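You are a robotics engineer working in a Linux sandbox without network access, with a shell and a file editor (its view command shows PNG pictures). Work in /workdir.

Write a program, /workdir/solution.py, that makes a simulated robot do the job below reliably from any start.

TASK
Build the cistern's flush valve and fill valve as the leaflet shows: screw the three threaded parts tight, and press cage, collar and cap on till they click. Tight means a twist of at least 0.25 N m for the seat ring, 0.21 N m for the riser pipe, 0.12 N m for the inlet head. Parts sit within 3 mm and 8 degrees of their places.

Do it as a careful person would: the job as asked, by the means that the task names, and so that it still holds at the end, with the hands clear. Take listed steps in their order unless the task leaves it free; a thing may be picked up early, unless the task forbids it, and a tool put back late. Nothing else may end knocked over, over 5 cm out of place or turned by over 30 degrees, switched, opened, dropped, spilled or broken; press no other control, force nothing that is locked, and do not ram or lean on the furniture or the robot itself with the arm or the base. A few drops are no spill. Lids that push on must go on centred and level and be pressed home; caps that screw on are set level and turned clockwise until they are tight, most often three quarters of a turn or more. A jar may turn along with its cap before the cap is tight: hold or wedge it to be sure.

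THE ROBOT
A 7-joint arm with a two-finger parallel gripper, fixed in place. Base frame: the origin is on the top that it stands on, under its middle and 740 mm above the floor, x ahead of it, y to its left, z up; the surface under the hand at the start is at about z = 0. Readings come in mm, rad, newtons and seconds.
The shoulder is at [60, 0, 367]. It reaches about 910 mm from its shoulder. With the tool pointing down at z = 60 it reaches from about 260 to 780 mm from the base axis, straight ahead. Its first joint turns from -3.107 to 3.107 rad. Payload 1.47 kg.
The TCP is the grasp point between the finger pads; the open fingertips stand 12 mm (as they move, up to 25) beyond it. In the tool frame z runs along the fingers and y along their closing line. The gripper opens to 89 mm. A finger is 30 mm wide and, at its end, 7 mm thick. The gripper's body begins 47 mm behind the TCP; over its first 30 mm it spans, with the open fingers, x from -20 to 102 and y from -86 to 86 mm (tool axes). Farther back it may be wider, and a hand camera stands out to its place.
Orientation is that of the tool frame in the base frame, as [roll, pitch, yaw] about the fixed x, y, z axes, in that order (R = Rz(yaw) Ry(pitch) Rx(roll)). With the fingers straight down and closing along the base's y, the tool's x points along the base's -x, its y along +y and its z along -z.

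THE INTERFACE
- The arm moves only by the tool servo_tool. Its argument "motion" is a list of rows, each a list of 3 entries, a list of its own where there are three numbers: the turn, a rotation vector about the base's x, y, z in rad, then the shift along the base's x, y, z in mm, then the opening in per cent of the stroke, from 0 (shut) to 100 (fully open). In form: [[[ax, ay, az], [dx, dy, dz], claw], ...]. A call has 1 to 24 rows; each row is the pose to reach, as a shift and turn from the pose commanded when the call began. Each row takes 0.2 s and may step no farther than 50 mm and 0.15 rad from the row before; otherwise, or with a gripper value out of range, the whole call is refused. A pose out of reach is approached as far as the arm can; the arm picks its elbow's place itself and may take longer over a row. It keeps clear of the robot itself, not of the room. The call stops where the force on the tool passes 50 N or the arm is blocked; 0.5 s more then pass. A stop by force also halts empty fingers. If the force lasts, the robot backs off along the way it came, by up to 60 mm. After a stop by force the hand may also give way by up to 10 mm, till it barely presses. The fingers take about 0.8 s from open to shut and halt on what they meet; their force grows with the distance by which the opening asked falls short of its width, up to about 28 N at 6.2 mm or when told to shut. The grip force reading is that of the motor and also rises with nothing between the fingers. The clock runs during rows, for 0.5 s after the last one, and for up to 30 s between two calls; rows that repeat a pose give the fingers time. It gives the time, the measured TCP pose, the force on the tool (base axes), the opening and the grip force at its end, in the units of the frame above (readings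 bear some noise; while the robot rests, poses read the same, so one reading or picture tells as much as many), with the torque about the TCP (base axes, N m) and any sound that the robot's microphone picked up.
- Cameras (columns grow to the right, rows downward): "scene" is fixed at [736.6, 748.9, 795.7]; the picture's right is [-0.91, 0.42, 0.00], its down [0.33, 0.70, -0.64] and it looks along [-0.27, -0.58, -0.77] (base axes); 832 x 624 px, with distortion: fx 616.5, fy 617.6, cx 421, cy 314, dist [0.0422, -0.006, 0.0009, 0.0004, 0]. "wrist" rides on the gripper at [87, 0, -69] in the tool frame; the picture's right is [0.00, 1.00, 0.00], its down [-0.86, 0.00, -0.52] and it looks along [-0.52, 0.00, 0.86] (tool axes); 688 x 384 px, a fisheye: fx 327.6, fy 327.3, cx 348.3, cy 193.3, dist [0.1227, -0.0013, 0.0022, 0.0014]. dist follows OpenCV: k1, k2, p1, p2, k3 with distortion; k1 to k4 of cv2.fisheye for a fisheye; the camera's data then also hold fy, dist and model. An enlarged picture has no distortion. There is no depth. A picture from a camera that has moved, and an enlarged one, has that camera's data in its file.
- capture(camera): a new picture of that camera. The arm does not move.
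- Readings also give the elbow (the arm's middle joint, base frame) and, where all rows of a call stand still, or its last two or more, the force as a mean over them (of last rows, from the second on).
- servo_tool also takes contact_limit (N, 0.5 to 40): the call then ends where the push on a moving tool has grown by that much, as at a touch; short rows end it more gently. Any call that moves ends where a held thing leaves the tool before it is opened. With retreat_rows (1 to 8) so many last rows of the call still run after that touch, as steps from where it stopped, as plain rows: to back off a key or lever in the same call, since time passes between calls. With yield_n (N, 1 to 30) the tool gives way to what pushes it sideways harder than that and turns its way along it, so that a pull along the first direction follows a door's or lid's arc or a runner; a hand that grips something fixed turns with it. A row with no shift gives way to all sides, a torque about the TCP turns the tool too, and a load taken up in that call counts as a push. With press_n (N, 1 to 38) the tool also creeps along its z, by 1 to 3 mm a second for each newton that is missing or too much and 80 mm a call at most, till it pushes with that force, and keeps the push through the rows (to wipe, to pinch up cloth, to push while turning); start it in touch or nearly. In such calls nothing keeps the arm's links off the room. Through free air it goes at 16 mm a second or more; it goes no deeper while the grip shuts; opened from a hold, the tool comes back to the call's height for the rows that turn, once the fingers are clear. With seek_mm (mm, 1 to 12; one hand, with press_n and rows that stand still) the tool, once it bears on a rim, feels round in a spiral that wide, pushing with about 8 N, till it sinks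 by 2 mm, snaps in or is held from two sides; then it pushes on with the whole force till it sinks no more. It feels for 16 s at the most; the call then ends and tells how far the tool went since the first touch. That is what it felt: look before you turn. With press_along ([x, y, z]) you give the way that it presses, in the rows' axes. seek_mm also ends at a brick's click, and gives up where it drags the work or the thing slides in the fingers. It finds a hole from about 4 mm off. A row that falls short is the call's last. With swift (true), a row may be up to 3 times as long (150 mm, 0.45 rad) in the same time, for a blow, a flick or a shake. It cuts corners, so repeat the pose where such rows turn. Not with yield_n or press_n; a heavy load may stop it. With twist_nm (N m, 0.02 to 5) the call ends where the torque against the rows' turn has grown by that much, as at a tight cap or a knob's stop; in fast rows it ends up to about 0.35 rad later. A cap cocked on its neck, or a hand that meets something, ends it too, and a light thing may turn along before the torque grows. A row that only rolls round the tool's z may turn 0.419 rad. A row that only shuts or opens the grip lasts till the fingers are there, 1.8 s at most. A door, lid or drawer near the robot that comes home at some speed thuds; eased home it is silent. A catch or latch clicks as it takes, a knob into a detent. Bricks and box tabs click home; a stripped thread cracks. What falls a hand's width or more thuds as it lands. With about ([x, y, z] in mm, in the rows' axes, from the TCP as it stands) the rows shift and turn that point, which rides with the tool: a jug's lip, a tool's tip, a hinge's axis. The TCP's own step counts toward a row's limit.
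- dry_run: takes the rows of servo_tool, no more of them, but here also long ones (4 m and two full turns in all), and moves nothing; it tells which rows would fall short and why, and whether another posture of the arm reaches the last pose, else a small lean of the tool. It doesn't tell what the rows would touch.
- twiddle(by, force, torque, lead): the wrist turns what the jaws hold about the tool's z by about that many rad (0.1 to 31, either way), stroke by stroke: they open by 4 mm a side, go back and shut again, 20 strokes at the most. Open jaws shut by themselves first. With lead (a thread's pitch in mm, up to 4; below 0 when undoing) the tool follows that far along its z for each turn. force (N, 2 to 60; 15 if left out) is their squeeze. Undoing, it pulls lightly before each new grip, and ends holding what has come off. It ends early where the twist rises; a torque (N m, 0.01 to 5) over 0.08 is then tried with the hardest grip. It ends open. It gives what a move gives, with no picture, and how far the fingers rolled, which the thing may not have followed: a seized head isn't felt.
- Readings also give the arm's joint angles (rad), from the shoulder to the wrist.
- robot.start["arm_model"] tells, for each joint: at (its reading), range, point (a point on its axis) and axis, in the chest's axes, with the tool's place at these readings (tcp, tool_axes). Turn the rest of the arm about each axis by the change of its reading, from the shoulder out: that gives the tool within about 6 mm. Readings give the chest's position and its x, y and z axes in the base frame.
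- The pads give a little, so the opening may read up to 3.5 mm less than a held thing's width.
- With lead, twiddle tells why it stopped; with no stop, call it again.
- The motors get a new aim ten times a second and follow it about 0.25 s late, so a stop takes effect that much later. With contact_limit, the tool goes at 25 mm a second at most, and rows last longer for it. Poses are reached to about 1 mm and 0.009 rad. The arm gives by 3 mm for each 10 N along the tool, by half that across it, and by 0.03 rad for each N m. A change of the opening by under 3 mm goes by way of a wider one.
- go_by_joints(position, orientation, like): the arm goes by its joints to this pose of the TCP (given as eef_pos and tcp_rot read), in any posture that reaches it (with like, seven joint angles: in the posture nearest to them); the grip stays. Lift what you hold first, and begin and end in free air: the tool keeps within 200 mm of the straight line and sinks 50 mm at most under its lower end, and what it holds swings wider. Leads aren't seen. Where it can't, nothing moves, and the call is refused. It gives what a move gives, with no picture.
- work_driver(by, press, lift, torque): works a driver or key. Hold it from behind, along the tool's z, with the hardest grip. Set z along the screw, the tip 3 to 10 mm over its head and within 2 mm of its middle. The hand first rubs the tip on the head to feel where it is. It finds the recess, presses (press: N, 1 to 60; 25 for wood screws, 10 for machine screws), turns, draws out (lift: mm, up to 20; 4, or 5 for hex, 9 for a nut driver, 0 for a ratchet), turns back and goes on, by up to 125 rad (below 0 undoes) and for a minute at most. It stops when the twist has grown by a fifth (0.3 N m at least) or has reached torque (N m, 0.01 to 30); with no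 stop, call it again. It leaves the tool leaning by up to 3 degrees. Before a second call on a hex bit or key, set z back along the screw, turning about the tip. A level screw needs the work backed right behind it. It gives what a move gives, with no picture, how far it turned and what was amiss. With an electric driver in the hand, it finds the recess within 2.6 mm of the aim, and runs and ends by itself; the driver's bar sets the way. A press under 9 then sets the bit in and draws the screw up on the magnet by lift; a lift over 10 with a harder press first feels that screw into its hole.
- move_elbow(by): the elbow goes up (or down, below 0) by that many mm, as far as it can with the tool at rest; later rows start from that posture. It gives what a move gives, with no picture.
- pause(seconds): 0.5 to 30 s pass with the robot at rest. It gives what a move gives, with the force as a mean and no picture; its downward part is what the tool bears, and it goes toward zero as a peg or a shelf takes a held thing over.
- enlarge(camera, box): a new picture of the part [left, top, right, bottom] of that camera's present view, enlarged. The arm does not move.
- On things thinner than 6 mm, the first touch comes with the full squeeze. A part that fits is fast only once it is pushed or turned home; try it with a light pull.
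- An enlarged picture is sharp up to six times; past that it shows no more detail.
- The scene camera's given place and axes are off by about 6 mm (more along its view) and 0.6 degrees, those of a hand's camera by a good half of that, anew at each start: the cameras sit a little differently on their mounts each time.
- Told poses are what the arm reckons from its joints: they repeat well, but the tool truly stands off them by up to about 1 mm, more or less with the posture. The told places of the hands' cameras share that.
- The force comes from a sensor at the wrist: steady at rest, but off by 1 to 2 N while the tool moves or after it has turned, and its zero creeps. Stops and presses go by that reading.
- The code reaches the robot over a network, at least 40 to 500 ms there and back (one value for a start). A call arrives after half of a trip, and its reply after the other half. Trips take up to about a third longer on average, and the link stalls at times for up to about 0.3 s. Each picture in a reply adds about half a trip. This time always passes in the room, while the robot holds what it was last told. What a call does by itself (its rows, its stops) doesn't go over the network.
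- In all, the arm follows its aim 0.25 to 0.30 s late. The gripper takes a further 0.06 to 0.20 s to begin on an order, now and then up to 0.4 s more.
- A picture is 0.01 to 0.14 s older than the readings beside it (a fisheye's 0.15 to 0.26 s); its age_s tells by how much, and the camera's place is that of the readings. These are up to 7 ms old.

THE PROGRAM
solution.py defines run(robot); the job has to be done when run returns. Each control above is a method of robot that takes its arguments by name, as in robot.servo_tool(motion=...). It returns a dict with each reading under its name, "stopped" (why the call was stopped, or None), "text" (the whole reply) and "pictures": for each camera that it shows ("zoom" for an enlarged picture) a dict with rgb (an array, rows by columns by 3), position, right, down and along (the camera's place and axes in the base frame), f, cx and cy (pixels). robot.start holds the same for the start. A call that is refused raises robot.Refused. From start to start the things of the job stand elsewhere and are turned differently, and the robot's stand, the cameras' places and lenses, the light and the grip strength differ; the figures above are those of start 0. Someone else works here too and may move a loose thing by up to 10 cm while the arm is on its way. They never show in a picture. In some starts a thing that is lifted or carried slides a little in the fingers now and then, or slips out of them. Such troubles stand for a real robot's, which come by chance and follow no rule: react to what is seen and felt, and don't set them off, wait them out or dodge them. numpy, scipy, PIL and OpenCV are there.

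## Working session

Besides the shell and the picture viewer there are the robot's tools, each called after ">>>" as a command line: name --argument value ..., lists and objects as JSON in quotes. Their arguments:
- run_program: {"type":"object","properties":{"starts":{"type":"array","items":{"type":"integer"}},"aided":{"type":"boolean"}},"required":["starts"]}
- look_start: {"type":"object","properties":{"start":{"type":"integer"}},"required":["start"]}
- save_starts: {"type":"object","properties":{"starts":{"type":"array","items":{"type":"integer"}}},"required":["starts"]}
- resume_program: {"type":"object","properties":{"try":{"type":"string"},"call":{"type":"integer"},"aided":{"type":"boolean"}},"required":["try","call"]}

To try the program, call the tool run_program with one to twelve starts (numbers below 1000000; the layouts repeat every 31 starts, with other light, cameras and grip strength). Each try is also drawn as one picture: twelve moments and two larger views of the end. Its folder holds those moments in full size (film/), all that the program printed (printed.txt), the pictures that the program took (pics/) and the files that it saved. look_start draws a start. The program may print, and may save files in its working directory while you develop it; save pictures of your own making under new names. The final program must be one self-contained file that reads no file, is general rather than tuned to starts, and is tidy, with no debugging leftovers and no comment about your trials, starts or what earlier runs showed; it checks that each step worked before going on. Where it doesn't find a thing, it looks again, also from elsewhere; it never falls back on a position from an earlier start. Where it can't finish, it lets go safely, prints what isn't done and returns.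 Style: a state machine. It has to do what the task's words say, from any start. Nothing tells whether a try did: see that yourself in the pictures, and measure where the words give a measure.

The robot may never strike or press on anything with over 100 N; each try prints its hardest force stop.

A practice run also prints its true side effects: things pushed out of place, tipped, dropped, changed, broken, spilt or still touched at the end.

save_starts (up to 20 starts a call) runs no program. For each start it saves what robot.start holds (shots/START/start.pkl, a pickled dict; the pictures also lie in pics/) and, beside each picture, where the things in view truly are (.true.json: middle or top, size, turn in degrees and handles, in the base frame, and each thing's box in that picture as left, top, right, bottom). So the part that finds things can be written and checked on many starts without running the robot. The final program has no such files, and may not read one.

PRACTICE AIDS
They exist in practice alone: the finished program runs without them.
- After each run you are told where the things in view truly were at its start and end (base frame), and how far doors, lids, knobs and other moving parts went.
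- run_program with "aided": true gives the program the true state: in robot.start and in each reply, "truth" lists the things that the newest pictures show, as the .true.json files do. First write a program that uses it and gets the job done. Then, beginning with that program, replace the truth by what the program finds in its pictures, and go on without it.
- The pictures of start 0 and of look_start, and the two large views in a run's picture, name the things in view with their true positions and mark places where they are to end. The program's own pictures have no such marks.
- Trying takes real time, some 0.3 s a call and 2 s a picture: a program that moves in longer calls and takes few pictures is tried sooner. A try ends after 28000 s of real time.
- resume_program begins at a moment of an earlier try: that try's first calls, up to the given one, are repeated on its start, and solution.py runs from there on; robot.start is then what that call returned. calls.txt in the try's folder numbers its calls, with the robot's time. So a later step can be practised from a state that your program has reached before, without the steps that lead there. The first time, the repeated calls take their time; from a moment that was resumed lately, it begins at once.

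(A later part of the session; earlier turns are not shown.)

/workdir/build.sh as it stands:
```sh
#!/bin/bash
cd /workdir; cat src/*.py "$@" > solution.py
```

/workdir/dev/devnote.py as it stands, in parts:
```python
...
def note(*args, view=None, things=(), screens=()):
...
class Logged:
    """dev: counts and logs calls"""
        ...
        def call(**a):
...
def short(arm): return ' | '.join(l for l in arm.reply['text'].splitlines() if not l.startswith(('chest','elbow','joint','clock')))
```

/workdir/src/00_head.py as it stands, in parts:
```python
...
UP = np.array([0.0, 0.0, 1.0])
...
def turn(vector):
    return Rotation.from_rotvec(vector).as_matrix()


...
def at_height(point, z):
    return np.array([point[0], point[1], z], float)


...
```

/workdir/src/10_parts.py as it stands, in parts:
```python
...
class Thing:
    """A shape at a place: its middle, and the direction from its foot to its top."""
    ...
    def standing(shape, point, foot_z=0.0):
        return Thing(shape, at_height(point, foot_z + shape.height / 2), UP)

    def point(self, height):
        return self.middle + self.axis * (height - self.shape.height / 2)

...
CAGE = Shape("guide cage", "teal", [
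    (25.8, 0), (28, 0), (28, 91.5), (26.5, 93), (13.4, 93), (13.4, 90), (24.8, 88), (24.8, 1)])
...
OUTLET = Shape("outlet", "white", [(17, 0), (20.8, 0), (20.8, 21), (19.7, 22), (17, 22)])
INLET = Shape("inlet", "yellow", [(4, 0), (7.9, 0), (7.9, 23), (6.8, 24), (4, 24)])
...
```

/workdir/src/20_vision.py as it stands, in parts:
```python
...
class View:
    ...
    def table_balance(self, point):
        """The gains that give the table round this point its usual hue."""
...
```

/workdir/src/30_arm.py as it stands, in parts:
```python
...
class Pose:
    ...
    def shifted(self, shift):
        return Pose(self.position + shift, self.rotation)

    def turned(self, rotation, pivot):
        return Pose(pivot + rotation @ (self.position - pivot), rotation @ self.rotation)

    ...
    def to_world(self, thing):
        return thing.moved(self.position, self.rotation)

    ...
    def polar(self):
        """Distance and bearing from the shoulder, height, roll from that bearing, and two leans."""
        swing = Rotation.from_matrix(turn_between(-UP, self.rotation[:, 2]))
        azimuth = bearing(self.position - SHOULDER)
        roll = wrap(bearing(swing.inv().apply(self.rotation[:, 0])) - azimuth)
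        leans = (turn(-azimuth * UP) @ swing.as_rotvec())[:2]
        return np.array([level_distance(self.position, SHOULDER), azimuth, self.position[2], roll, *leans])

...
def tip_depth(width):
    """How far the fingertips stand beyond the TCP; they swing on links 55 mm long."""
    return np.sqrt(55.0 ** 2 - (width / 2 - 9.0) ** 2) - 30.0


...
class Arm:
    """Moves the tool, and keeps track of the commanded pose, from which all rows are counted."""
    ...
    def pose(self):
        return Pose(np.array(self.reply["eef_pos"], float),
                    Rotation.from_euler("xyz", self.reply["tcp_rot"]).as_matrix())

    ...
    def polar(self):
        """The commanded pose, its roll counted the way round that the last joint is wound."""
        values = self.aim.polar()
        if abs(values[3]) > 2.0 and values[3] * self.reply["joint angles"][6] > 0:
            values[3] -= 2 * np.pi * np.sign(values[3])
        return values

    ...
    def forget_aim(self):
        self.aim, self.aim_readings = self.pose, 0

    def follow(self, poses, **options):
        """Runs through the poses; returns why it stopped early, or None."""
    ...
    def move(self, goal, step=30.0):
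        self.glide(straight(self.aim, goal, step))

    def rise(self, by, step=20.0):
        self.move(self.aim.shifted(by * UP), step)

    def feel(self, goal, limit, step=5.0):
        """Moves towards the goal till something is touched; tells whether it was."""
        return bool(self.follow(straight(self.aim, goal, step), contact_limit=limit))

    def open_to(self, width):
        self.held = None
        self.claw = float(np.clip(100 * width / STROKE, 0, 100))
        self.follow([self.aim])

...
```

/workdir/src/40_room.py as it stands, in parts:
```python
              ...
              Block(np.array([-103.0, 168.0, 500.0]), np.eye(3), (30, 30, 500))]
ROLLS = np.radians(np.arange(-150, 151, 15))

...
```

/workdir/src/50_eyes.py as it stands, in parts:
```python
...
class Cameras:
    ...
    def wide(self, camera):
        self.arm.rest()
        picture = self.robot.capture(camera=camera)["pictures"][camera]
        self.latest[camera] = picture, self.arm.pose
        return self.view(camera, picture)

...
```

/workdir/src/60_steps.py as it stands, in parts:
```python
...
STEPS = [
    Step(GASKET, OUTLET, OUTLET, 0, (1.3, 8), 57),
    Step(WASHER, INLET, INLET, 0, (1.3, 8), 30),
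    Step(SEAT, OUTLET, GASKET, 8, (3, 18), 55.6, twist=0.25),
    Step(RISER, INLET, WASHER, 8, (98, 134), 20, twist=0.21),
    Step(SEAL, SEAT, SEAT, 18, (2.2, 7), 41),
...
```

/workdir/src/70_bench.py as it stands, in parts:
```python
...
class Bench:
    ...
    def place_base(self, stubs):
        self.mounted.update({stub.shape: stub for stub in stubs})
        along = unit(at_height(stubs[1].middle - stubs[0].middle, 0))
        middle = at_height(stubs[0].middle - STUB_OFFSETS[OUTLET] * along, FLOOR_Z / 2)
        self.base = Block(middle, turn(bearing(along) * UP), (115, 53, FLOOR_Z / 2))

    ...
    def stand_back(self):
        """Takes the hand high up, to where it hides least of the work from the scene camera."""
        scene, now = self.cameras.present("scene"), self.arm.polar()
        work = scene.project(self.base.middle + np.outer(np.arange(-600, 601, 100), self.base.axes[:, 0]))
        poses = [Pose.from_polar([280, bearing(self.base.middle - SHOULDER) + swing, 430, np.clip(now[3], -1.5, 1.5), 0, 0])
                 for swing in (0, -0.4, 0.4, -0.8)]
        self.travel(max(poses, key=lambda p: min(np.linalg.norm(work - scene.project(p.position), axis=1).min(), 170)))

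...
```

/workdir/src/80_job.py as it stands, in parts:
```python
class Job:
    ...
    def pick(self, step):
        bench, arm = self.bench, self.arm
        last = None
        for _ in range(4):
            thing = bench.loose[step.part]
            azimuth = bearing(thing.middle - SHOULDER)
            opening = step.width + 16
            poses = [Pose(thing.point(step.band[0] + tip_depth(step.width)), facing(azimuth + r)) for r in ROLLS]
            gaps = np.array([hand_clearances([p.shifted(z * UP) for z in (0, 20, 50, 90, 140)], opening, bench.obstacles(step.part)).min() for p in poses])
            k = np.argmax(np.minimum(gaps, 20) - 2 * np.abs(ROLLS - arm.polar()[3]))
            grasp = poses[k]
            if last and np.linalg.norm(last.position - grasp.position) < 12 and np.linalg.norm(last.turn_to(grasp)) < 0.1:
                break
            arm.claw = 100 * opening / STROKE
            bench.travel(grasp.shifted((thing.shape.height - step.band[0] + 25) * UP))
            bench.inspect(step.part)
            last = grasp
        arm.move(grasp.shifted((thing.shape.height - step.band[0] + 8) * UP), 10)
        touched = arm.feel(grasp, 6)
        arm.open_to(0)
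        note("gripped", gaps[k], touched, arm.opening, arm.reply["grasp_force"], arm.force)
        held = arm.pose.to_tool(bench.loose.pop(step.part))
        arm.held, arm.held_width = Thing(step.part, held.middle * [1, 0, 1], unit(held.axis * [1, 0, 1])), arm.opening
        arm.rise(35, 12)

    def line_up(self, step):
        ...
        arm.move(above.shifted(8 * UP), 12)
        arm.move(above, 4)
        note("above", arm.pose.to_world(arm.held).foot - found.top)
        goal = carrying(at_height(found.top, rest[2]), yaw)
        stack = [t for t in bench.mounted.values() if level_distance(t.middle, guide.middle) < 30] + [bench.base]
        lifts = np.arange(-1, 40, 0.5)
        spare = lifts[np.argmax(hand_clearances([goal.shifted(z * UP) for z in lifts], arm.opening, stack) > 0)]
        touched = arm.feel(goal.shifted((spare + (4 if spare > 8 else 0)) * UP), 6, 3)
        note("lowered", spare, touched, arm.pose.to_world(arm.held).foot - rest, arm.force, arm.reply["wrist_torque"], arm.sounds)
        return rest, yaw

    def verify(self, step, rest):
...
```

```bash
cd /workdir && cat runs/012_start30/printed.txt | sed 's/ft_force[^|]*|//; s/mean force/mf/; s/wrist_torque/T/; s/grasp_force/gf/' | cut -c1-330
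```

```text
 146.4 stroke None eef_pos: [354.0, -279.3, 69.2] | tcp_rot: [-3.141, -0.007, 3.093] |  T: [-0.01, -0.04, -0.04] | opening: 55.6 | gf: 22.6 
 153.2 regrip eef_pos: [356.0, -278.8, 69.6] | tcp_rot: [3.14, -0.003, 0.812] |  mf: [-0.13, 0.47, 0.18] | T: [-0.06, -0.01, 0.0] | opening: 55.6 | gf: 22.8 
 156.9 stroke None eef_pos: [354.2, -279.4, 68.2] | tcp_rot: [3.14, -0.011, 3.089] |  T: [0.08, 0.0, -0.02] | opening: 55.6 | gf: 22.3 
 163.2 regrip eef_pos: [356.1, -278.6, 67.5] | tcp_rot: [3.14, -0.004, 0.814] |  mf: [0.0, -0.16, 0.27] | T: [0.01, 0.01, -0.01] | opening: 55.9 | gf: 22.8 
 166.9 stroke None eef_pos: [354.1, -279.6, 66.2] | tcp_rot: [3.136, -0.007, 3.089] |  T: [0.02, -0.09, -0.02] | opening: 55.9 | gf: 22.6 
 173.1 regrip eef_pos: [355.5, -279.3, 66.6] | tcp_rot: [3.14, 0.0, 0.813] |  mf: [-0.24, 0.23, 0.09] | T: [0.01, 0.01, -0.01] | opening: 55.6 | gf: 22.5 
 176.7 stroke None eef_pos: [354.8, -279.4, 65.2] | tcp_rot: [3.138, -0.007, 3.088] |  T: [-0.26, 0.02, -0.05] | opening: 55.6 | gf: 22.8 
 183.7 regrip eef_pos: [356.3, -278.6, 65.6] | tcp_rot: [3.14, -0.002, 0.815] |  mf: [-0.07, 0.18, 0.51] | T: [-0.07, -0.07, -0.04] | opening: 55.1 | gf: 23.0 
 186.5 creep eef_pos: [356.4, -278.8, 65.5] | tcp_rot: [3.14, -0.002, 0.667] |  mf: [0.39, -0.35, 0.4] | T: [-0.15, 0.03, -0.02] | opening: 55.1 | gf: 22.7 
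 189.4 creep eef_pos: [356.5, -278.9, 65.5] | tcp_rot: [3.14, -0.002, 0.515] |  mf: [0.1, -0.23, 0.53] | T: [-0.05, -0.01, 0.04] | opening: 55.1 | gf: 22.6 
 192.2 creep eef_pos: [356.6, -279.1, 65.4] | tcp_rot: [3.14, -0.002, 0.363] |  mf: [0.36, -0.17, 0.36] | T: [-0.13, 0.08, 0.04] | opening: 55.1 | gf: 22.6 
 195.0 creep eef_pos: [356.7, -279.3, 65.4] | tcp_rot: [3.138, -0.004, 0.213] |  mf: [2.44, -2.3, 0.13] | T: [0.25, -0.05, -0.03] | opening: 55.1 | gf: 22.7 
 197.8 creep eef_pos: [356.8, -279.2, 65.3] | tcp_rot: [3.138, -0.007, 0.063] |  mf: [2.73, -2.36, 0.04] | T: [-0.26, 0.07, 0.0] | opening: 55.1 | gf: 22.6 
 200.7 creep eef_pos: [356.8, -279.3, 65.3] | tcp_rot: [3.136, -0.01, -0.082] |  mf: [2.7, -2.9, 0.07] | T: [0.4, -0.05, -0.03] | opening: 55.1 | gf: 22.3 
 203.5 creep eef_pos: [356.8, -279.6, 65.2] | tcp_rot: [3.136, -0.007, -0.236] |  mf: [2.52, -2.16, 0.14] | T: [-0.27, 0.05, -0.02] | opening: 55.1 | gf: 23.1 
 206.3 creep eef_pos: [356.7, -279.7, 65.1] | tcp_rot: [3.134, -0.007, -0.388] |  mf: [2.84, -2.16, 0.12] | T: [0.04, 0.03, -0.03] | opening: 55.1 | gf: 22.8 
 209.1 creep eef_pos: [356.3, -280.2, 64.9] | tcp_rot: [3.133, -0.009, -0.534] |  mf: [2.76, -2.15, 0.03] | T: [-0.11, 0.06, -0.01] | opening: 55.1 | gf: 22.4 
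 211.9 creep eef_pos: [356.3, -280.4, 64.8] | tcp_rot: [3.135, -0.005, -0.686] |  mf: [2.1, -3.1, 0.1] | T: [-0.32, 0.1, 0.04] | opening: 55.1 | gf: 22.8 
 214.8 creep eef_pos: [356.1, -280.5, 64.8] | tcp_rot: [3.135, -0.009, -0.84] |  mf: [2.4, -3.27, 0.21] | T: [-0.24, 0.22, 0.03] | opening: 55.1 | gf: 22.4 
 217.6 creep eef_pos: [356.0, -280.5, 64.8] | tcp_rot: [3.131, -0.01, -0.983] |  mf: [3.35, -4.03, 0.2] | T: [-0.17, 0.27, 0.02] | opening: 55.1 | gf: 22.5 
 220.4 creep eef_pos: [355.8, -280.6, 64.7] | tcp_rot: [3.129, -0.011, -1.137] |  mf: [3.29, -3.95, 0.3] | T: [-0.16, 0.17, 0.0] | opening: 55.1 | gf: 23.1 
 223.2 creep eef_pos: [355.9, -280.6, 64.9] | tcp_rot: [3.129, -0.009, -1.283] |  mf: [3.67, -3.65, -0.15] | T: [-0.2, 0.41, -0.05] | opening: 55.1 | gf: 23.1 
 226.1 creep eef_pos: [355.7, -280.6, 64.8] | tcp_rot: [3.129, -0.009, -1.433] |  mf: [2.08, -4.81, 0.07] | T: [-0.09, 0.12, 0.03] | opening: 55.1 | gf: 22.6 
 228.9 creep eef_pos: [355.5, -280.7, 64.8] | tcp_rot: [3.129, -0.009, -1.586] |  mf: [2.22, -5.59, 0.04] | T: [-0.12, 0.19, 0.03] | opening: 55.1 | gf: 22.6 
 231.7 creep eef_pos: [355.2, -280.7, 64.8] | tcp_rot: [3.131, -0.01, -1.735] |  mf: [2.4, -5.44, 0.26] | T: [-0.02, 0.14, 0.02] | opening: 55.1 | gf: 22.5 
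 234.5 creep eef_pos: [355.0, -280.7, 64.7] | tcp_rot: [3.133, -0.011, -1.882] |  mf: [0.99, -3.85, 0.07] | T: [-0.13, 0.0, -0.01] | opening: 55.1 | gf: 22.9 
 237.3 creep eef_pos: [354.8, -280.7, 64.7] | tcp_rot: [3.134, -0.009, -2.035] |  mf: [1.29, -3.94, 0.12] | T: [-0.07, 0.08, 0.04] | opening: 55.1 | gf: 22.7 
 240.1 creep eef_pos: [354.7, -280.5, 64.6] | tcp_rot: [3.135, -0.01, -2.173] |  mf: [1.06, -4.41, 0.27] | T: [-0.06, 0.07, 0.36] | opening: 55.1 | gf: 22.4 
 243.0 creep eef_pos: [355.8, -279.2, 64.6] | tcp_rot: [3.14, -0.005, -2.32] |  mf: [2.51, -2.38, -0.07] | T: [0.31, 0.23, 0.38] | opening: 55.6 | gf: 23.0 
 245.9 creep eef_pos: [356.2, -278.9, 65.2] | tcp_rot: [3.141, -0.003, -2.482] |  mf: [0.24, -0.35, 0.15] | T: [-0.19, -0.21, 0.15] | opening: 55.6 | gf: 22.5 
 248.8 creep eef_pos: [356.6, -278.8, 65.2] | tcp_rot: [-3.14, -0.003, -2.623] |  mf: [-0.33, -0.44, 0.99] | T: [0.56, 0.3, 0.41] | opening: 55.1 | gf: 23.3 
 251.6 creep eef_pos: [356.2, -279.2, 65.0] | tcp_rot: [-3.14, -0.002, -2.777] |  mf: [0.67, -0.27, 0.77] | T: [0.05, -0.05, 0.2] | opening: 55.9 | gf: 22.3 
 254.4 creep eef_pos: [356.3, -279.3, 65.2] | tcp_rot: [-3.14, -0.002, -2.929] |  mf: [-0.21, -0.19, 0.78] | T: [0.52, 0.07, 0.14] | opening: 55.6 | gf: 23.0 
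 258.0 creep eef_pos: [355.8, -279.6, 65.6] | tcp_rot: [3.141, -0.007, -3.079] |  mf: [-0.86, -1.68, -1.96] | T: [-0.29, -0.03, 0.01] | opening: 55.6 | gf: 22.3 
 260.8 creep eef_pos: [357.3, -279.7, 66.3] | tcp_rot: [-3.138, -0.006, 3.058] |  mf: [0.64, -3.59, -2.12] | T: [0.08, -0.03, 0.31] | opening: 55.9 | gf: 22.7 
 263.6 creep eef_pos: [356.4, -279.8, 66.2] | tcp_rot: [-3.136, 0.0, 2.899] |  mf: [1.04, -3.39, -0.03] | T: [0.31, -0.15, -0.16] | opening: 55.1 | gf: 22.6 
 266.5 creep eef_pos: [355.8, -279.7, 66.2] | tcp_rot: [-3.14, -0.009, 2.754] |  mf: [0.21, -4.11, 0.11] | T: [0.37, -0.21, 0.21] | opening: 55.6 | gf: 23.2 
 269.3 creep eef_pos: [355.5, -279.5, 66.2] | tcp_rot: [-3.14, 0.0, 2.6] |  mf: [-0.35, -3.49, 0.15] | T: [0.23, -0.17, 0.05] | opening: 55.9 | gf: 23.2 
```

```bash
cd /workdir && cat > dev/e7.py <<'E'
def run(robot):
    robot = Logged(robot, 0)
    arm = Arm(robot); _ARM.append(arm); arm.claw = 0
    name = 'seat ring' if arm.opening > 50 else 'riser pipe' if arm.opening < 25 else 'inlet head'
    def tr():
        t = [t for t in robot.capture(camera='scene')['truth'] if t['name'] == name][0]
        return t['centre'], t['yaw'], t['tilt']
    def tw(**a):
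        arm.call('twiddle', **a); r = arm.reply
        note(a, r['eef_pos'], r['tcp_rot'], 'j7', r['joint angles'][6], 'elbow', r['elbow'], r['fingers rolled'], r['strokes'], r['stopped'], [l for l in r['text'].splitlines() if 'ound' in l or 'heard' in l], tr())
    note(arm.reply['tcp_rot'], arm.reply['joint angles'], tr())
    tw(by=25, lead=2, force=15, torque=0.08)
    for t in (0.12, 0.16, 0.21, 0.25, 0.3, 0.35, 0.4, 0.5, 0.7, 1.0):
        tw(by=1.5, lead=2, force=25, torque=t)
E
./build.sh dev/devnote.py dev/e7.py
```

```text
(no output)
```

>>> resume_program --try "010_start30" --call 96 --aided true

```text
start 30: the program ran to its end; ended at 365 s after 23 calls; force stops 0; side effects: none; picture: runs/013_start30/film.png
truly, at the start (base frame, mm): outlet gasket middle [558.0, -406.0, 4.0], turned 97.0 degrees; flush seal middle [505.0, -109.0, 4.0], turned -149.0 degrees; overflow tube middle [188.0, -142.0, 75.0], turned -8.0 degrees; flush float middle [679.0, -306.0, 13.0], turned -130.0 degrees; inlet washer middle [381.0, -131.0, 4.0], turned -106.0 degrees; fill float middle [118.0, -205.0, 22.0], turned -91.0 degrees; inlet filter middle [292.0, -436.0, 15.0], turned -34.0 degrees; diaphragm middle [-177.0, -441.0, 8.0], turned -121.0 degrees; seat ring middle [286.0, -160.0, 14.0], turned 150.0 degrees; guide cage middle [605.0, -75.0, 47.0], turned 26.0 degrees; overflow collar middle [471.0, -233.0, 14.0], turned -104.0 degrees; riser pipe middle [-24.0, -343.0, 81.0], turned -165.0 degrees; inlet head middle [207.0, -389.0, 19.0], turned 159.0 degrees; head cap middle [48.0, -472.0, 11.0], turned 173.0 degrees; leaflet middle [322.0, -620.0, 133.0], turned 176.0 degrees; peg block middle [-24.0, -343.0, 20.0], turned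 -165.0 degrees
truly, at the end (base frame, mm): outlet gasket middle [355.0, -281.0, 34.0], turned 93.0 degrees; flush seal middle [505.0, -109.0, 4.0], turned -149.0 degrees; overflow tube middle [188.0, -142.0, 75.0], turned -8.0 degrees; flush float middle [679.0, -306.0, 13.0], turned -130.0 degrees; inlet washer middle [241.0, -280.0, 34.0], turned -140.0 degrees; fill float middle [118.0, -205.0, 22.0], turned -91.0 degrees; inlet filter middle [292.0, -436.0, 15.0], turned -34.0 degrees; diaphragm middle [-177.0, -441.0, 8.0], turned -121.0 degrees; seat ring middle [355.0, -280.0, 52.0], turned 140.0 degrees; guide cage middle [605.0, -75.0, 47.0], turned 26.0 degrees; overflow collar middle [471.0, -233.0, 14.0], turned -104.0 degrees; riser pipe middle [-24.0, -343.0, 81.0], turned -165.0 degrees; inlet head middle [207.0, -389.0, 19.0], turned 159.0 degrees; leaflet middle [322.0, -620.0, 133.0], turned 176.0 degrees; peg block middle [-24.0, -343.0, 20.0], turned -165.0 degrees
, 157.00, 0) 
 208.9 {'by': 25, 'lead': 2, 'force': 15, 'torque': 0.08} (355.10, -279.50, 66.40) (-3.14, -0.01, -1.51) j7 0.36 elbow (213.90, -64.10, 613.90) 15.94 7 None () ((355.00, -280.00, 53.00), -36.00, 0) 
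 217.0 {'by': 1.5, 'lead': 2, 'force': 25, 'torque': 0.12} (354.80, -279.30, 65.90) (-3.14, 0.00, -3.02) j7 1.65 elbow (243.00, -27.00, 600.00) 1.50 2 None () ((355.00, -280.00, 52.00), -122.00, 0) 
 239.2 {'by': 1.5, 'lead': 2, 'force': 25, 'torque': 0.16} (355.40, -279.50, 65.40) (-3.14, 0.00, 2.78) j7 2.09 elbow (252.90, -14.00, 593.20) 1.05 3 the twist at the wrist rose to the torque asked for () ((355.00, -280.00, 52.00), 152.00, 0) 
 252.2 {'by': 1.5, 'lead': 2, 'force': 25, 'torque': 0.21} (355.70, -279.60, 65.30) (3.14, 0.00, 2.77) j7 2.08 elbow (253.20, -15.00, 593.10) 0.02 2 the twist at the wrist rose to the torque asked for () ((355.00, -280.00, 52.00), 156.00, 0) 
 265.0 {'by': 1.5, 'lead': 2, 'force': 25, 'torque': 0.25} (355.70, -279.80, 65.20) (3.14, 0.00, 2.66) j7 2.18 elbow (255.20, -12.90, 591.80) 0.02 2 the twist at the wrist rose to the torque asked for () ((355.00, -280.00, 52.00), 151.00, 0) 
 277.9 {'by': 1.5, 'lead': 2, 'force': 25, 'torque': 0.3} (356.00, -280.30, 65.00) (3.14, 0.01, 2.56) j7 2.27 elbow (257.10, -11.10, 590.00) 0.02 2 the twist at the wrist rose to the torque asked for () ((355.00, -280.00, 52.00), 146.00, 0) 
 290.6 {'by': 1.5, 'lead': 2, 'force': 25, 'torque': 0.35} (356.80, -280.80, 64.80) (3.13, 0.01, 2.54) j7 2.29 elbow (257.10, -11.10, 590.00) 0.00 2 the twist at the wrist rose to the torque asked for () ((355.00, -280.00, 52.00), 144.00, 0) 
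 303.3 {'by': 1.5, 'lead': 2, 'force': 25, 'torque': 0.4} (357.30, -281.10, 64.30) (3.14, 0.01, 2.53) j7 2.29 elbow (258.00, -10.00, 589.00) 0.00 2 the twist at the wrist rose to the torque asked for () ((355.00, -280.00, 52.00), 144.00, 0) 
 325.3 {'by': 1.5, 'lead': 2, 'force': 25, 'torque': 0.5} (358.40, -280.70, 64.90) (3.13, 0.01, 2.82) j7 2.02 elbow (251.00, -19.00, 594.00) 0.54 3 the twist at the wrist rose to the torque asked for () ((355.00, -280.00, 52.00), 141.00, 0) 
 341.9 {'by': 1.5, 'lead': 2, 'force': 25, 'torque': 0.7} (354.90, -279.70, 64.80) (3.13, 0.00, 2.39) j7 2.42 elbow (258.00, -7.10, 589.10) 1.50 2 None () ((355.00, -280.00, 52.00), 140.00, 0) 
 364.6 {'by': 1.5, 'lead': 2, 'force': 25, 'torque': 1.0} (355.20, -279.80, 65.20) (3.14, 0.00, 3.01) j7 1.88 elbow (247.10, -23.00, 596.90) 1.50 2 None () ((355.00, -280.00, 52.00), 140.00, 0)
```

>>> resume_program --try "010_start30" --call 122 --aided true

```text
start 30: the program ran to its end; ended at 531 s after 23 calls; force stops 0; side effects: none; picture: runs/014_start30/film.png
truly, at the start (base frame, mm): outlet gasket middle [558.0, -406.0, 4.0], turned 97.0 degrees; flush seal middle [505.0, -109.0, 4.0], turned -149.0 degrees; overflow tube middle [188.0, -142.0, 75.0], turned -8.0 degrees; flush float middle [679.0, -306.0, 13.0], turned -130.0 degrees; inlet washer middle [381.0, -131.0, 4.0], turned -106.0 degrees; fill float middle [118.0, -205.0, 22.0], turned -91.0 degrees; inlet filter middle [292.0, -436.0, 15.0], turned -34.0 degrees; diaphragm middle [-177.0, -441.0, 8.0], turned -121.0 degrees; seat ring middle [286.0, -160.0, 14.0], turned 150.0 degrees; guide cage middle [605.0, -75.0, 47.0], turned 26.0 degrees; overflow collar middle [471.0, -233.0,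 14.0], turned -104.0 degrees; riser pipe middle [-24.0, -343.0, 81.0], turned -165.0 degrees; inlet head middle [207.0, -389.0, 19.0], turned 159.0 degrees; head cap middle [48.0, -472.0, 11.0], turned 173.0 degrees; leaflet middle [322.0, -620.0, 133.0], turned 176.0 degrees; peg block middle [-24.0, -343.0, 20.0], turned -165.0 degrees
truly, at the end (base frame, mm): outlet gasket middle [355.0, -281.0, 34.0], turned 93.0 degrees; flush seal middle [505.0, -109.0, 4.0], turned -149.0 degrees; overflow tube middle [188.0, -142.0, 75.0], turned -8.0 degrees; flush float middle [679.0, -306.0, 13.0], turned -130.0 degrees; inlet washer middle [241.0, -280.0, 34.0], turned -142.0 degrees; fill float middle [118.0, -205.0, 22.0], turned -91.0 degrees; inlet filter middle [292.0, -436.0, 15.0], turned -34.0 degrees; diaphragm middle [-177.0, -441.0, 8.0], turned -121.0 degrees; seat ring middle [355.0, -280.0, 52.0], turned 141.0 degrees; guide cage middle [605.0, -75.0, 47.0], turned 26.0 degrees; overflow collar middle [471.0, -233.0, 14.0], turned -104.0 degrees; riser pipe middle [240.0, -280.0, 105.0], turned 3.0 degrees; inlet head middle [207.0, -389.0, 19.0], turned 159.0 degrees; head cap middle [48.0, -472.0, 11.0], turned 173.0 degrees; peg block middle [-23.0, -342.0, 20.0], turned -165.0 degrees; leaflet middle [322.0, -620.0, 133.0], turned 176.0 degrees
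0.85, 0.80, -0.95) ((240.00, -280.00, 110.00), 16.00, 0) 
 381.7 {'by': 25, 'lead': 2, 'force': 15, 'torque': 0.08} (240.20, -279.80, 160.90) (3.13, 0.00, -1.79) j7 0.88 elbow (54.90, -25.10, 663.90) 18.68 8 the twist at the wrist rose to the torque asked for () ((240.00, -280.00, 105.00), 15.00, 0) 
 394.1 {'by': 1.5, 'lead': 2, 'force': 25, 'torque': 0.12} (240.10, -280.10, 160.60) (3.14, 0.00, -1.82) j7 0.91 elbow (54.90, -25.10, 663.90) 0.02 2 the twist at the wrist rose to the torque asked for () ((240.00, -280.00, 105.00), 9.00, 0) 
 406.4 {'by': 1.5, 'lead': 2, 'force': 25, 'torque': 0.16} (240.00, -280.90, 160.60) (3.14, 0.00, -1.83) j7 0.92 elbow (54.90, -25.10, 663.90) 0.02 2 the twist at the wrist rose to the torque asked for () ((240.00, -280.00, 105.00), 8.00, 0) 
 418.9 {'by': 1.5, 'lead': 2, 'force': 25, 'torque': 0.21} (239.80, -281.40, 160.40) (-3.14, 0.00, -1.86) j7 0.94 elbow (54.90, -25.10, 663.90) 0.02 2 the twist at the wrist rose to the torque asked for () ((240.00, -280.00, 105.00), 7.00, 0) 
 431.2 {'by': 1.5, 'lead': 2, 'force': 25, 'torque': 0.25} (239.60, -281.40, 160.30) (-3.14, 0.00, -1.89) j7 0.96 elbow (56.00, -24.90, 663.80) 0.02 2 the twist at the wrist rose to the torque asked for () ((240.00, -280.00, 105.00), 7.00, 0) 
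 448.0 {'by': 1.5, 'lead': 2, 'force': 25, 'torque': 0.3} (238.70, -281.50, 160.00) (3.14, 0.00, -2.32) j7 1.39 elbow (56.80, -24.00, 664.10) 0.82 2 the twist at the wrist rose to the torque asked for () ((240.00, -280.00, 105.00), 6.00, 0) 
 464.3 {'by': 1.5, 'lead': 2, 'force': 25, 'torque': 0.35} (240.60, -278.80, 160.60) (-3.14, -0.01, -2.77) j7 1.86 elbow (56.90, -21.10, 664.10) 1.50 2 None () ((240.00, -280.00, 105.00), 5.00, 0) 
 479.4 {'by': 1.5, 'lead': 2, 'force': 25, 'torque': 0.4} (240.40, -281.00, 161.70) (-3.14, -0.00, 3.06) j7 2.29 elbow (59.00, -20.00, 664.00) 1.50 2 None () ((240.00, -280.00, 105.00), 5.00, 0) 
 501.5 {'by': 1.5, 'lead': 2, 'force': 25, 'torque': 0.5} (240.70, -279.70, 160.90) (3.14, -0.01, -2.62) j7 1.70 elbow (59.00, -22.00, 664.00) 1.50 2 None () ((240.00, -280.00, 105.00), 4.00, 0) 
 516.6 {'by': 1.5, 'lead': 2, 'force': 25, 'torque': 0.7} (240.30, -279.90, 160.80) (3.14, -0.01, -3.07) j7 2.13 elbow (60.10, -21.00, 664.10) 1.50 2 None () ((240.00, -280.00, 105.00), 3.00, 0) 
 530.8 {'by': 1.5, 'lead': 2, 'force': 25, 'torque': 1.0} (240.00, -279.90, 160.70) (-3.14, -0.01, 2.77) j7 2.57 elbow (62.10, -20.00, 663.90) 1.50 2 None () ((240.00, -280.00, 105.00), 3.00, 0)
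```

```bash
cd /workdir && cat runs/013_start30/printed.txt runs/014_start30/printed.txt
```

```text
 142.8 (-3.14, -0.01, 0.81) (-0.60, 0.37, -0.13, 2.47, 0.18, 0.31, -1.70) ((355.00, -280.00, 58.00), 157.00, 0) 
 208.9 {'by': 25, 'lead': 2, 'force': 15, 'torque': 0.08} (355.10, -279.50, 66.40) (-3.14, -0.01, -1.51) j7 0.36 elbow (213.90, -64.10, 613.90) 15.94 7 None () ((355.00, -280.00, 53.00), -36.00, 0) 
 217.0 {'by': 1.5, 'lead': 2, 'force': 25, 'torque': 0.12} (354.80, -279.30, 65.90) (-3.14, 0.00, -3.02) j7 1.65 elbow (243.00, -27.00, 600.00) 1.50 2 None () ((355.00, -280.00, 52.00), -122.00, 0) 
 239.2 {'by': 1.5, 'lead': 2, 'force': 25, 'torque': 0.16} (355.40, -279.50, 65.40) (-3.14, 0.00, 2.78) j7 2.09 elbow (252.90, -14.00, 593.20) 1.05 3 the twist at the wrist rose to the torque asked for () ((355.00, -280.00, 52.00), 152.00, 0) 
 252.2 {'by': 1.5, 'lead': 2, 'force': 25, 'torque': 0.21} (355.70, -279.60, 65.30) (3.14, 0.00, 2.77) j7 2.08 elbow (253.20, -15.00, 593.10) 0.02 2 the twist at the wrist rose to the torque asked for () ((355.00, -280.00, 52.00), 156.00, 0) 
 265.0 {'by': 1.5, 'lead': 2, 'force': 25, 'torque': 0.25} (355.70, -279.80, 65.20) (3.14, 0.00, 2.66) j7 2.18 elbow (255.20, -12.90, 591.80) 0.02 2 the twist at the wrist rose to the torque asked for () ((355.00, -280.00, 52.00), 151.00, 0) 
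 277.9 {'by': 1.5, 'lead': 2, 'force': 25, 'torque': 0.3} (356.00, -280.30, 65.00) (3.14, 0.01, 2.56) j7 2.27 elbow (257.10, -11.10, 590.00) 0.02 2 the twist at the wrist rose to the torque asked for () ((355.00, -280.00, 52.00), 146.00, 0) 
 290.6 {'by': 1.5, 'lead': 2, 'force': 25, 'torque': 0.35} (356.80, -280.80, 64.80) (3.13, 0.01, 2.54) j7 2.29 elbow (257.10, -11.10, 590.00) 0.00 2 the twist at the wrist rose to the torque asked for () ((355.00, -280.00, 52.00), 144.00, 0) 
 303.3 {'by': 1.5, 'lead': 2, 'force': 25, 'torque': 0.4} (357.30, -281.10, 64.30) (3.14, 0.01, 2.53) j7 2.29 elbow (258.00, -10.00, 589.00) 0.00 2 the twist at the wrist rose to the torque asked for () ((355.00, -280.00, 52.00), 144.00, 0) 
 325.3 {'by': 1.5, 'lead': 2, 'force': 25, 'torque': 0.5} (358.40, -280.70, 64.90) (3.13, 0.01, 2.82) j7 2.02 elbow (251.00, -19.00, 594.00) 0.54 3 the twist at the wrist rose to the torque asked for () ((355.00, -280.00, 52.00), 141.00, 0) 
 341.9 {'by': 1.5, 'lead': 2, 'force': 25, 'torque': 0.7} (354.90, -279.70, 64.80) (3.13, 0.00, 2.39) j7 2.42 elbow (258.00, -7.10, 589.10) 1.50 2 None () ((355.00, -280.00, 52.00), 140.00, 0) 
 364.6 {'by': 1.5, 'lead': 2, 'force': 25, 'torque': 1.0} (355.20, -279.80, 65.20) (3.14, 0.00, 3.01) j7 1.88 elbow (247.10, -23.00, 596.90) 1.50 2 None () ((355.00, -280.00, 52.00), 140.00, 0) 
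 311.5 (-3.14, 0.00, 0.57) (0.31, -0.58, -1.40, 2.66, -0.85, 0.80, -0.95) ((240.00, -280.00, 110.00), 16.00, 0) 
 381.7 {'by': 25, 'lead': 2, 'force': 15, 'torque': 0.08} (240.20, -279.80, 160.90) (3.13, 0.00, -1.79) j7 0.88 elbow (54.90, -25.10, 663.90) 18.68 8 the twist at the wrist rose to the torque asked for () ((240.00, -280.00, 105.00), 15.00, 0) 
 394.1 {'by': 1.5, 'lead': 2, 'force': 25, 'torque': 0.12} (240.10, -280.10, 160.60) (3.14, 0.00, -1.82) j7 0.91 elbow (54.90, -25.10, 663.90) 0.02 2 the twist at the wrist rose to the torque asked for () ((240.00, -280.00, 105.00), 9.00, 0) 
 406.4 {'by': 1.5, 'lead': 2, 'force': 25, 'torque': 0.16} (240.00, -280.90, 160.60) (3.14, 0.00, -1.83) j7 0.92 elbow (54.90, -25.10, 663.90) 0.02 2 the twist at the wrist rose to the torque asked for () ((240.00, -280.00, 105.00), 8.00, 0) 
 418.9 {'by': 1.5, 'lead': 2, 'force': 25, 'torque': 0.21} (239.80, -281.40, 160.40) (-3.14, 0.00, -1.86) j7 0.94 elbow (54.90, -25.10, 663.90) 0.02 2 the twist at the wrist rose to the torque asked for () ((240.00, -280.00, 105.00), 7.00, 0) 
 431.2 {'by': 1.5, 'lead': 2, 'force': 25, 'torque': 0.25} (239.60, -281.40, 160.30) (-3.14, 0.00, -1.89) j7 0.96 elbow (56.00, -24.90, 663.80) 0.02 2 the twist at the wrist rose to the torque asked for () ((240.00, -280.00, 105.00), 7.00, 0) 
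 448.0 {'by': 1.5, 'lead': 2, 'force': 25, 'torque': 0.3} (238.70, -281.50, 160.00) (3.14, 0.00, -2.32) j7 1.39 elbow (56.80, -24.00, 664.10) 0.82 2 the twist at the wrist rose to the torque asked for () ((240.00, -280.00, 105.00), 6.00, 0) 
 464.3 {'by': 1.5, 'lead': 2, 'force': 25, 'torque': 0.35} (240.60, -278.80, 160.60) (-3.14, -0.01, -2.77) j7 1.86 elbow (56.90, -21.10, 664.10) 1.50 2 None () ((240.00, -280.00, 105.00), 5.00, 0) 
 479.4 {'by': 1.5, 'lead': 2, 'force': 25, 'torque': 0.4} (240.40, -281.00, 161.70) (-3.14, -0.00, 3.06) j7 2.29 elbow (59.00, -20.00, 664.00) 1.50 2 None () ((240.00, -280.00, 105.00), 5.00, 0) 
 501.5 {'by': 1.5, 'lead': 2, 'force': 25, 'torque': 0.5} (240.70, -279.70, 160.90) (3.14, -0.01, -2.62) j7 1.70 elbow (59.00, -22.00, 664.00) 1.50 2 None () ((240.00, -280.00, 105.00), 4.00, 0) 
 516.6 {'by': 1.5, 'lead': 2, 'force': 25, 'torque': 0.7} (240.30, -279.90, 160.80) (3.14, -0.01, -3.07) j7 2.13 elbow (60.10, -21.00, 664.10) 1.50 2 None () ((240.00, -280.00, 105.00), 3.00, 0) 
 530.8 {'by': 1.5, 'lead': 2, 'force': 25, 'torque': 1.0} (240.00, -279.90, 160.70) (-3.14, -0.01, 2.77) j7 2.57 elbow (62.10, -20.00, 663.90) 1.50 2 None () ((240.00, -280.00, 105.00), 3.00, 0) 
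```

```bash
cd /workdir
cat > dev/e8.py <<'E'
def run(robot):
    robot = Logged(robot, 209)
    J = Job(robot); arm = J.arm; _ARM.append(arm); B = J.bench
    J.cameras.mounts['wrist'] = np.array([-2.66, 1.02, -1.83, 0.00046, 0.0033, 0.0011])
    v = J.cameras.wide('wrist')
    T = {t['name']: t for t in robot.capture(camera='scene')['truth']}
    B.place_base([Thing.standing(OUTLET, [355.84, -280.25], 30), Thing.standing(INLET, [240.56, -280.11], 30)])
    J.cameras.balances['wrist'] = v.table_balance(B.base.middle)
    for step in STEPS[:8]:
        r = B.mounted[step.bearer].point(step.rest); B.mounted[step.part] = Thing.standing(step.part, r, r[2])
    for step in STEPS[8:]:
        B.loose[step.part] = Thing.standing(step.part, T[step.part.name]['centre'])
    note(arm.reply['elbow'], arm.reply['joint angles'])
    arm.rise(40)
    arm.call('move_elbow', by=200); note(arm.reply['elbow'], arm.reply['joint angles'], short(arm))
    def roll(by, step, **o):
        n = int(abs(by) / step) + 1; a = arm.aim
        return arm.follow([a.turned(turn(-by * k / n * UP), a.position).shifted(-UP * (max(by, 0) * k / n * 2 / 6.283)) for k in range(1, n + 1)], **o)
    def tr(name):
        return [(t['centre'], t['yaw'], t['tilt'], t['foot_top_z']) for t in robot.capture(camera='scene')['truth'] if t['name'] == name]
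    for step in STEPS[8:]:
        note('=====', step.part.name, robot.n)
        J.pick(step)
        rest, yaw = J.line_up(step)
        note('call', robot.n, tr(step.part.name))
        if step.twist:
            stops = 0
            for i in range(12):
                s = roll(arm.polar()[3] + 2.0, 0.3 if not stops else 0.08, twist_nm=0.12 + 0.08 * stops); note('stroke', short(arm), tr(step.part.name))
                stops += bool(s)
                if stops > 3: break
                arm.open_to(step.width + 8); roll(arm.polar()[3] - (2.0 if not stops else -1), 0.4); arm.open_to(0)
        if step.click is not None and step.part is not CAGE:
            for i in range(2):
                arm.feel(arm.aim.shifted(-6 * UP), 5 + 4 * i, 1); note(arm.pose.to_world(arm.held).foot - rest, short(arm), tr(step.part.name))
        arm.open_to(step.width + 12)
        note(short(arm), tr(step.part.name))
        if step.click is not None:
            top = rest[2] + step.part.height + tip_depth(step.click)
            arm.move(Pose(at_height(arm.aim.position, top + 14), arm.aim.rotation)); arm.open_to(step.click)
            for lim in (3, 8, 15, 22, 30):
                arm.feel(Pose(at_height(arm.aim.position, top - 14), arm.aim.rotation), lim, 2); note('press', lim, robot.n, arm.pose.position[2] - top, short(arm), tr(step.part.name))
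        J.verify(step, rest)
    J.cameras.wide('scene')
    J.bench.stand_back()
E
./build.sh dev/devnote.py dev/e8.py
```

```text
(no output)
```

>>> resume_program --try "010_start30" --call 209 --aided true

```text
start 30: the program crashed; ended at 584 s after 5 calls; force stops 0; side effects: none; picture: runs/015_start30/film.png
truly, at the start (base frame, mm): outlet gasket middle [558.0, -406.0, 4.0], turned 97.0 degrees; flush seal middle [505.0, -109.0, 4.0], turned -149.0 degrees; overflow tube middle [188.0, -142.0, 75.0], turned -8.0 degrees; flush float middle [679.0, -306.0, 13.0], turned -130.0 degrees; inlet washer middle [381.0, -131.0, 4.0], turned -106.0 degrees; fill float middle [118.0, -205.0, 22.0], turned -91.0 degrees; inlet filter middle [292.0, -436.0, 15.0], turned -34.0 degrees; diaphragm middle [-177.0, -441.0, 8.0], turned -121.0 degrees; seat ring middle [286.0, -160.0, 14.0], turned 150.0 degrees; guide cage middle [605.0, -75.0, 47.0], turned 26.0 degrees; overflow collar middle [471.0, -233.0, 14.0], turned -104.0 degrees; riser pipe middle [-24.0, -343.0, 81.0], turned -165.0 degrees; inlet head middle [207.0, -389.0, 19.0], turned 159.0 degrees; head cap middle [48.0, -472.0, 11.0], turned 173.0 degrees; leaflet middle [322.0, -620.0, 133.0], turned 176.0 degrees; peg block middle [-24.0, -343.0, 20.0], turned -165.0 degrees
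truly, at the end (base frame, mm): outlet gasket middle [355.0, -281.0, 34.0], turned 93.0 degrees; overflow tube middle [356.0, -280.0, 128.0], turned -4.0 degrees; flush float middle [679.0, -306.0, 13.0], turned -130.0 degrees; inlet washer middle [241.0, -280.0, 34.0], turned -140.0 degrees; fill float middle [240.0, -279.0, 116.0], turned -74.0 degrees; inlet filter middle [240.0, -279.0, 166.0], turned -29.0 degrees; diaphragm middle [-177.0, -441.0, 8.0], turned -121.0 degrees; seat ring middle [355.0, -280.0, 52.0], turned 141.0 degrees; guide cage middle [605.0, -75.0, 47.0], turned 26.0 degrees; overflow collar middle [471.0, -233.0, 14.0], turned -104.0 degrees; riser pipe middle [240.0, -280.0, 105.0], turned 7.0 degrees; inlet head middle [207.0, -389.0, 19.0], turned 159.0 degrees; head cap middle [48.0, -472.0, 11.0], turned 173.0 degrees; leaflet middle [322.0, -620.0, 133.0], turned 176.0 degrees
 576.5 (17.80, -164.10, 611.90) (-2.13, 0.56, 1.47, 2.18, 2.46, -1.02, -2.15) 
 580.7 (58.00, -104.00, 646.10) (-2.09, 0.26, 1.27, 2.08, 2.83, -1.01, -2.54) eef_pos: [240.6, -280.2, 277.9] | tcp_rot: [3.133, -0.002, -1.262] | ft_force: [-0.3, 0.2, -0.1] | wrist_torque: [-0.03, -0.03, -0.01] | opening: 28.9 | grasp_force: 0.0 | out of reach, approached as far as the arm can: row 1 
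 580.7 ===== flush float 213 
Traceback (most recent call last):
  File "solution.py", line 1294, in run
    J.pick(step)
    ~~~~~~^^^^^^
  File "solution.py", line 1174, in pick
    bench.travel(grasp.shifted((thing.shape.height - step.band[0] + 25) * UP))
    ~~~~~~~~~~~~^^^^^^^^^^^^^^^^^^^^^^^^^^^^^^^^^^^^^^^^^^^^^^^^^^^^^^^^^^^^^^
  File "solution.py", line 930, in travel
    self.arm.glide(self.route_to(goal))
    ~~~~~~~~~~~~~~^^^^^^^^^^^^^^^^^^^^^
  File "solution.py", line 658, in glide
    raise Setback(f"a free move ended early ({stopped})")
<run_path>.Setback: a free move ended early (the arm fell short)
```

```bash
cd /workdir && cat runs/015_start30/printed.txt | sed 's/mean force/mf/; s/wrist_torque/T/; s/grasp_force/gf/; s/the commanded pose now lies on the row.s line[^|(]*//'
```

```text
 576.5 (17.80, -164.10, 611.90) (-2.13, 0.56, 1.47, 2.18, 2.46, -1.02, -2.15) 
 580.7 (58.00, -104.00, 646.10) (-2.09, 0.26, 1.27, 2.08, 2.83, -1.01, -2.54) eef_pos: [240.6, -280.2, 277.9] | tcp_rot: [3.133, -0.002, -1.262] | ft_force: [-0.3, 0.2, -0.1] | T: [-0.03, -0.03, -0.01] | opening: 28.9 | gf: 0.0 | out of reach, approached as far as the arm can: row 1 
 580.7 ===== flush float 213 
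Traceback (most recent call last):
  File "solution.py", line 1294, in run
    J.pick(step)
    ~~~~~~^^^^^^
  File "solution.py", line 1174, in pick
    bench.travel(grasp.shifted((thing.shape.height - step.band[0] + 25) * UP))
    ~~~~~~~~~~~~^^^^^^^^^^^^^^^^^^^^^^^^^^^^^^^^^^^^^^^^^^^^^^^^^^^^^^^^^^^^^^
  File "solution.py", line 930, in travel
    self.arm.glide(self.route_to(goal))
    ~~~~~~~~~~~~~~^^^^^^^^^^^^^^^^^^^^^
  File "solution.py", line 658, in glide
    raise Setback(f"a free move ended early ({stopped})")
<run_path>.Setback: a free move ended early (the arm fell short)
```

```bash
cd /workdir && grep -o "tcp_rot[^|]*\|joint angles[^|]*\|joints allow[^|]*" runs/012_start30/log.txt | paste - - - | awk 'NR<18 || NR%6==0'; cat runs/015_start30/log.txt | cut -c1-700
```

```text
tcp_rot: [-3.141, -0.007, 3.093] 	joint angles: [0.202, 0.607, -0.85, 2.393, 0.972, 0.541, 1.738] 	joints allow a turn about the tool's z of: [1.396, -6.283]
tcp_rot: [-3.141, -0.007, 3.089] 	joint angles: [0.201, 0.607, -0.85, 2.391, 0.972, 0.541, 1.742] 	joints allow a turn about the tool's z of: [1.396, -6.283]
tcp_rot: [3.138, -0.004, 0.817] 	joint angles: [-0.614, 0.377, -0.117, 2.47, 0.157, 0.297, -1.689] 	joints allow a turn about the tool's z of: [5.411, -2.269]
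tcp_rot: [3.14, -0.003, 0.812] 	joint angles: [-0.614, 0.375, -0.119, 2.47, 0.161, 0.3, -1.688] 	joints allow a turn about the tool's z of: [5.411, -2.269]
tcp_rot: [3.14, -0.011, 3.089] 	joint angles: [0.195, 0.609, -0.843, 2.388, 0.965, 0.543, 1.747] 	joints allow a turn about the tool's z of: [1.396, -6.283]
tcp_rot: [-3.138, -0.003, 3.098] 	joint angles: [0.195, 0.606, -0.838, 2.391, 0.974, 0.531, 1.738] 	joints allow a turn about the tool's z of: [1.396, -6.283]
tcp_rot: [3.138, -0.002, 0.819] 	joint angles: [-0.627, 0.38, -0.106, 2.47, 0.145, 0.291, -1.681] 	joints allow a turn about the tool's z of: [5.411, -2.269]
tcp_rot: [3.14, -0.004, 0.814] 	joint angles: [-0.627, 0.38, -0.106, 2.468, 0.147, 0.293, -1.679] 	joints allow a turn about the tool's z of: [5.411, -2.269]
tcp_rot: [3.136, -0.007, 3.089] 	joint angles: [0.182, 0.609, -0.831, 2.388, 0.974, 0.538, 1.738] 	joints allow a turn about the tool's z of: [1.396, -6.283]
tcp_rot: [3.136, -0.007, 3.098] 	joint angles: [0.187, 0.607, -0.833, 2.384, 0.967, 0.539, 1.74] 	joints allow a turn about the tool's z of: [1.396, -6.283]
tcp_rot: [3.138, 0.0, 0.813] 	joint angles: [-0.611, 0.386, -0.12, 2.466, 0.157, 0.291, -1.688] 	joints allow a turn about the tool's z of: [5.411, -2.269]
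tcp_rot: [3.14, 0.0, 0.813] 	joint angles: [-0.611, 0.386, -0.12, 2.466, 0.159, 0.293, -1.688] 	joints allow a turn about the tool's z of: [5.411, -2.269]
tcp_rot: [3.138, -0.007, 3.088] 	joint angles: [0.188, 0.62, -0.836, 2.384, 0.988, 0.541, 1.731] 	joints allow a turn about the tool's z of: [1.396, -6.283]
tcp_rot: [3.136, -0.007, 3.091] 	joint angles: [0.187, 0.62, -0.834, 2.382, 0.984, 0.543, 1.731] 	joints allow a turn about the tool's z of: [1.396, -6.283]
tcp_rot: [3.138, -0.002, 0.815] 	joint angles: [-0.627, 0.389, -0.105, 2.468, 0.148, 0.286, -1.681] 	joints allow a turn about the tool's z of: [5.411, -2.269]
tcp_rot: [3.14, -0.002, 0.815] 	joint angles: [-0.627, 0.389, -0.105, 2.468, 0.148, 0.288, -1.681] 	joints allow a turn about the tool's z of: [5.411, -2.269]
tcp_rot: [3.138, -0.002, 0.665] 	joint angles: [-0.593, 0.391, -0.133, 2.466, 0.183, 0.29, -1.557] 	joints allow a turn about the tool's z of: [5.236, -2.443]
tcp_rot: [3.14, -0.002, 0.667] 	joint angles: [-0.595, 0.391, -0.133, 2.466, 0.183, 0.29, -1.557] 	tcp_rot: [3.14, -0.002, 0.517] 
joint angles: [-0.466, 0.403, -0.239, 2.459, 0.326, 0.298, -1.063] 	joints allow a turn about the tool's z of: [4.712, -3.142]	tcp_rot: [3.138, -0.007, 0.063] 
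joint angles: [-0.363, 0.417, -0.325, 2.454, 0.426, 0.305, -0.681] 	tcp_rot: [3.135, -0.008, -0.534] 	joint angles: [-0.33, 0.422, -0.353, 2.452, 0.457, 0.312, -0.559] 
joints allow a turn about the tool's z of: [3.665, -4.189]	tcp_rot: [3.131, -0.01, -0.983] 	joint angles: [-0.229, 0.443, -0.44, 2.443, 0.55, 0.332, -0.173] 
tcp_rot: [3.13, -0.009, -1.585] 	joint angles: [-0.082, 0.489, -0.574, 2.419, 0.688, 0.389, 0.332] 	joints allow a turn about the tool's z of: [3.142, -4.712]
tcp_rot: [3.134, -0.009, -2.035] 	joint angles: [-0.005, 0.518, -0.648, 2.41, 0.78, 0.424, 0.714] 	tcp_rot: [3.135, -0.01, -2.17] 
joint angles: [0.094, 0.559, -0.737, 2.4, 0.887, 0.471, 1.218] 	joints allow a turn about the tool's z of: [1.92, -5.76]	tcp_rot: [-3.14, -0.003, -2.623] 
joint angles: [0.164, 0.602, -0.808, 2.386, 0.958, 0.52, 1.639] 	tcp_rot: [-3.138, -0.007, 3.068] 	joint angles: [0.188, 0.614, -0.829, 2.382, 0.977, 0.531, 1.768] 
joints allow a turn about the tool's z of: [0.873, -6.283]	tcp_rot: [-3.14, 0.0, 2.6] 	joint angles: [0.26, 0.667, -0.906, 2.379, 1.066, 0.586, 2.171] 
210 capture {'camera': 'wrist'} -> 
211 capture {'camera': 'scene'} -> 
212 servo_tool {'rows': 3, 'last': '([0.000 0.000 0.000], [0 0 40], 32.55)'} -> clock: 579.2 | eef_pos: [240.8, -280.1, 278.2] | tcp_rot: [3.135, -0.002, -1.262] | ft_force: [0.1, 0.1, -0.2] | wrist_torque: [-0.02, 0.02, 0.0] | opening: 28.9 | grasp_force: 0.1 | joint angles: [-2.213, 0.534, 1.574, 2.115, 2.531, -1.115, -2.217] | elbow: [12.9, -151.1, 618.9] | joints allow a turn about the tool's z of: [5.76, -1.396]
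213 move_elbow {'by': 200} -> clock: 580.7 | eef_pos: [240.6, -280.2, 277.9] | tcp_rot: [3.133, -0.002, -1.262] | ft_force: [-0.3, 0.2, -0.1] | wrist_torque: [-0.03, -0.03, -0.01] | opening: 28.9 | grasp_force: 0.0 | joint angles: [-2.087, 0.264, 1.267, 2.077, 2.833, -1.007, -2.541] | elbow: [58.0, -104.0, 646.1] | out of reach, approached as far as the arm can: row 1
214 servo_tool {'rows': 19, 'last': '([0.005 -0.004 0.541], [438.25 -26.05 -202.92], 64.19)'} -> clock: 583.6 | eef_pos: [499.0, -341.0, 278.3] | tcp_rot: [3.14, -0.005, -0.923] | ft_force: [-0.1, 0.2, 0.2] | wrist_torque: [-0.03, -0.02, -0.01] | opening: 56.7 | grasp_force: 0.1 | joint angles: [-0.803, 1.208, 0.976, 0.442, 2.246, -1.663, -2.658] | elbow: [289.0, -173.9, 444.0] | out of reach, approached as far as the arm can: row 9 (row 9: joint 6 at its end (1 is at the shoulder); short by 39.0 mm and 0.052 rad) | joints allow a turn about the tool's z of: [5.76, -0.349]
```

```bash
cd /workdir && python3 - <<'E'
p='dev/e8.py'; s=open(p).read()
s=s.replace("""    arm.rise(40)
    arm.call('move_elbow', by=200); note(arm.reply['elbow'], arm.reply['joint angles'], short(arm))
""","""    arm.rise(130, 40)
    v = arm.aim.polar()
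    arm.call('go_by_joints', position=arm.aim.position.tolist(), orientation=Rotation.from_matrix(arm.aim.rotation).as_euler('xyz').tolist(), like=[v[1], -0.2, 0, 2.3, 0, 1.1, -v[3]]); note(arm.reply['elbow'], arm.reply['joint angles'], short(arm)); arm.forget_aim()
""")
open(p,'w').write(s)
p='src/40_room.py'; s=open(p).read()
s=s.replace("np.arange(-150, 151, 15)","np.arange(-105, 106, 15)")
open(p,'w').write(s)
E
./build.sh dev/devnote.py dev/e8.py
```

```text
(no output)
```

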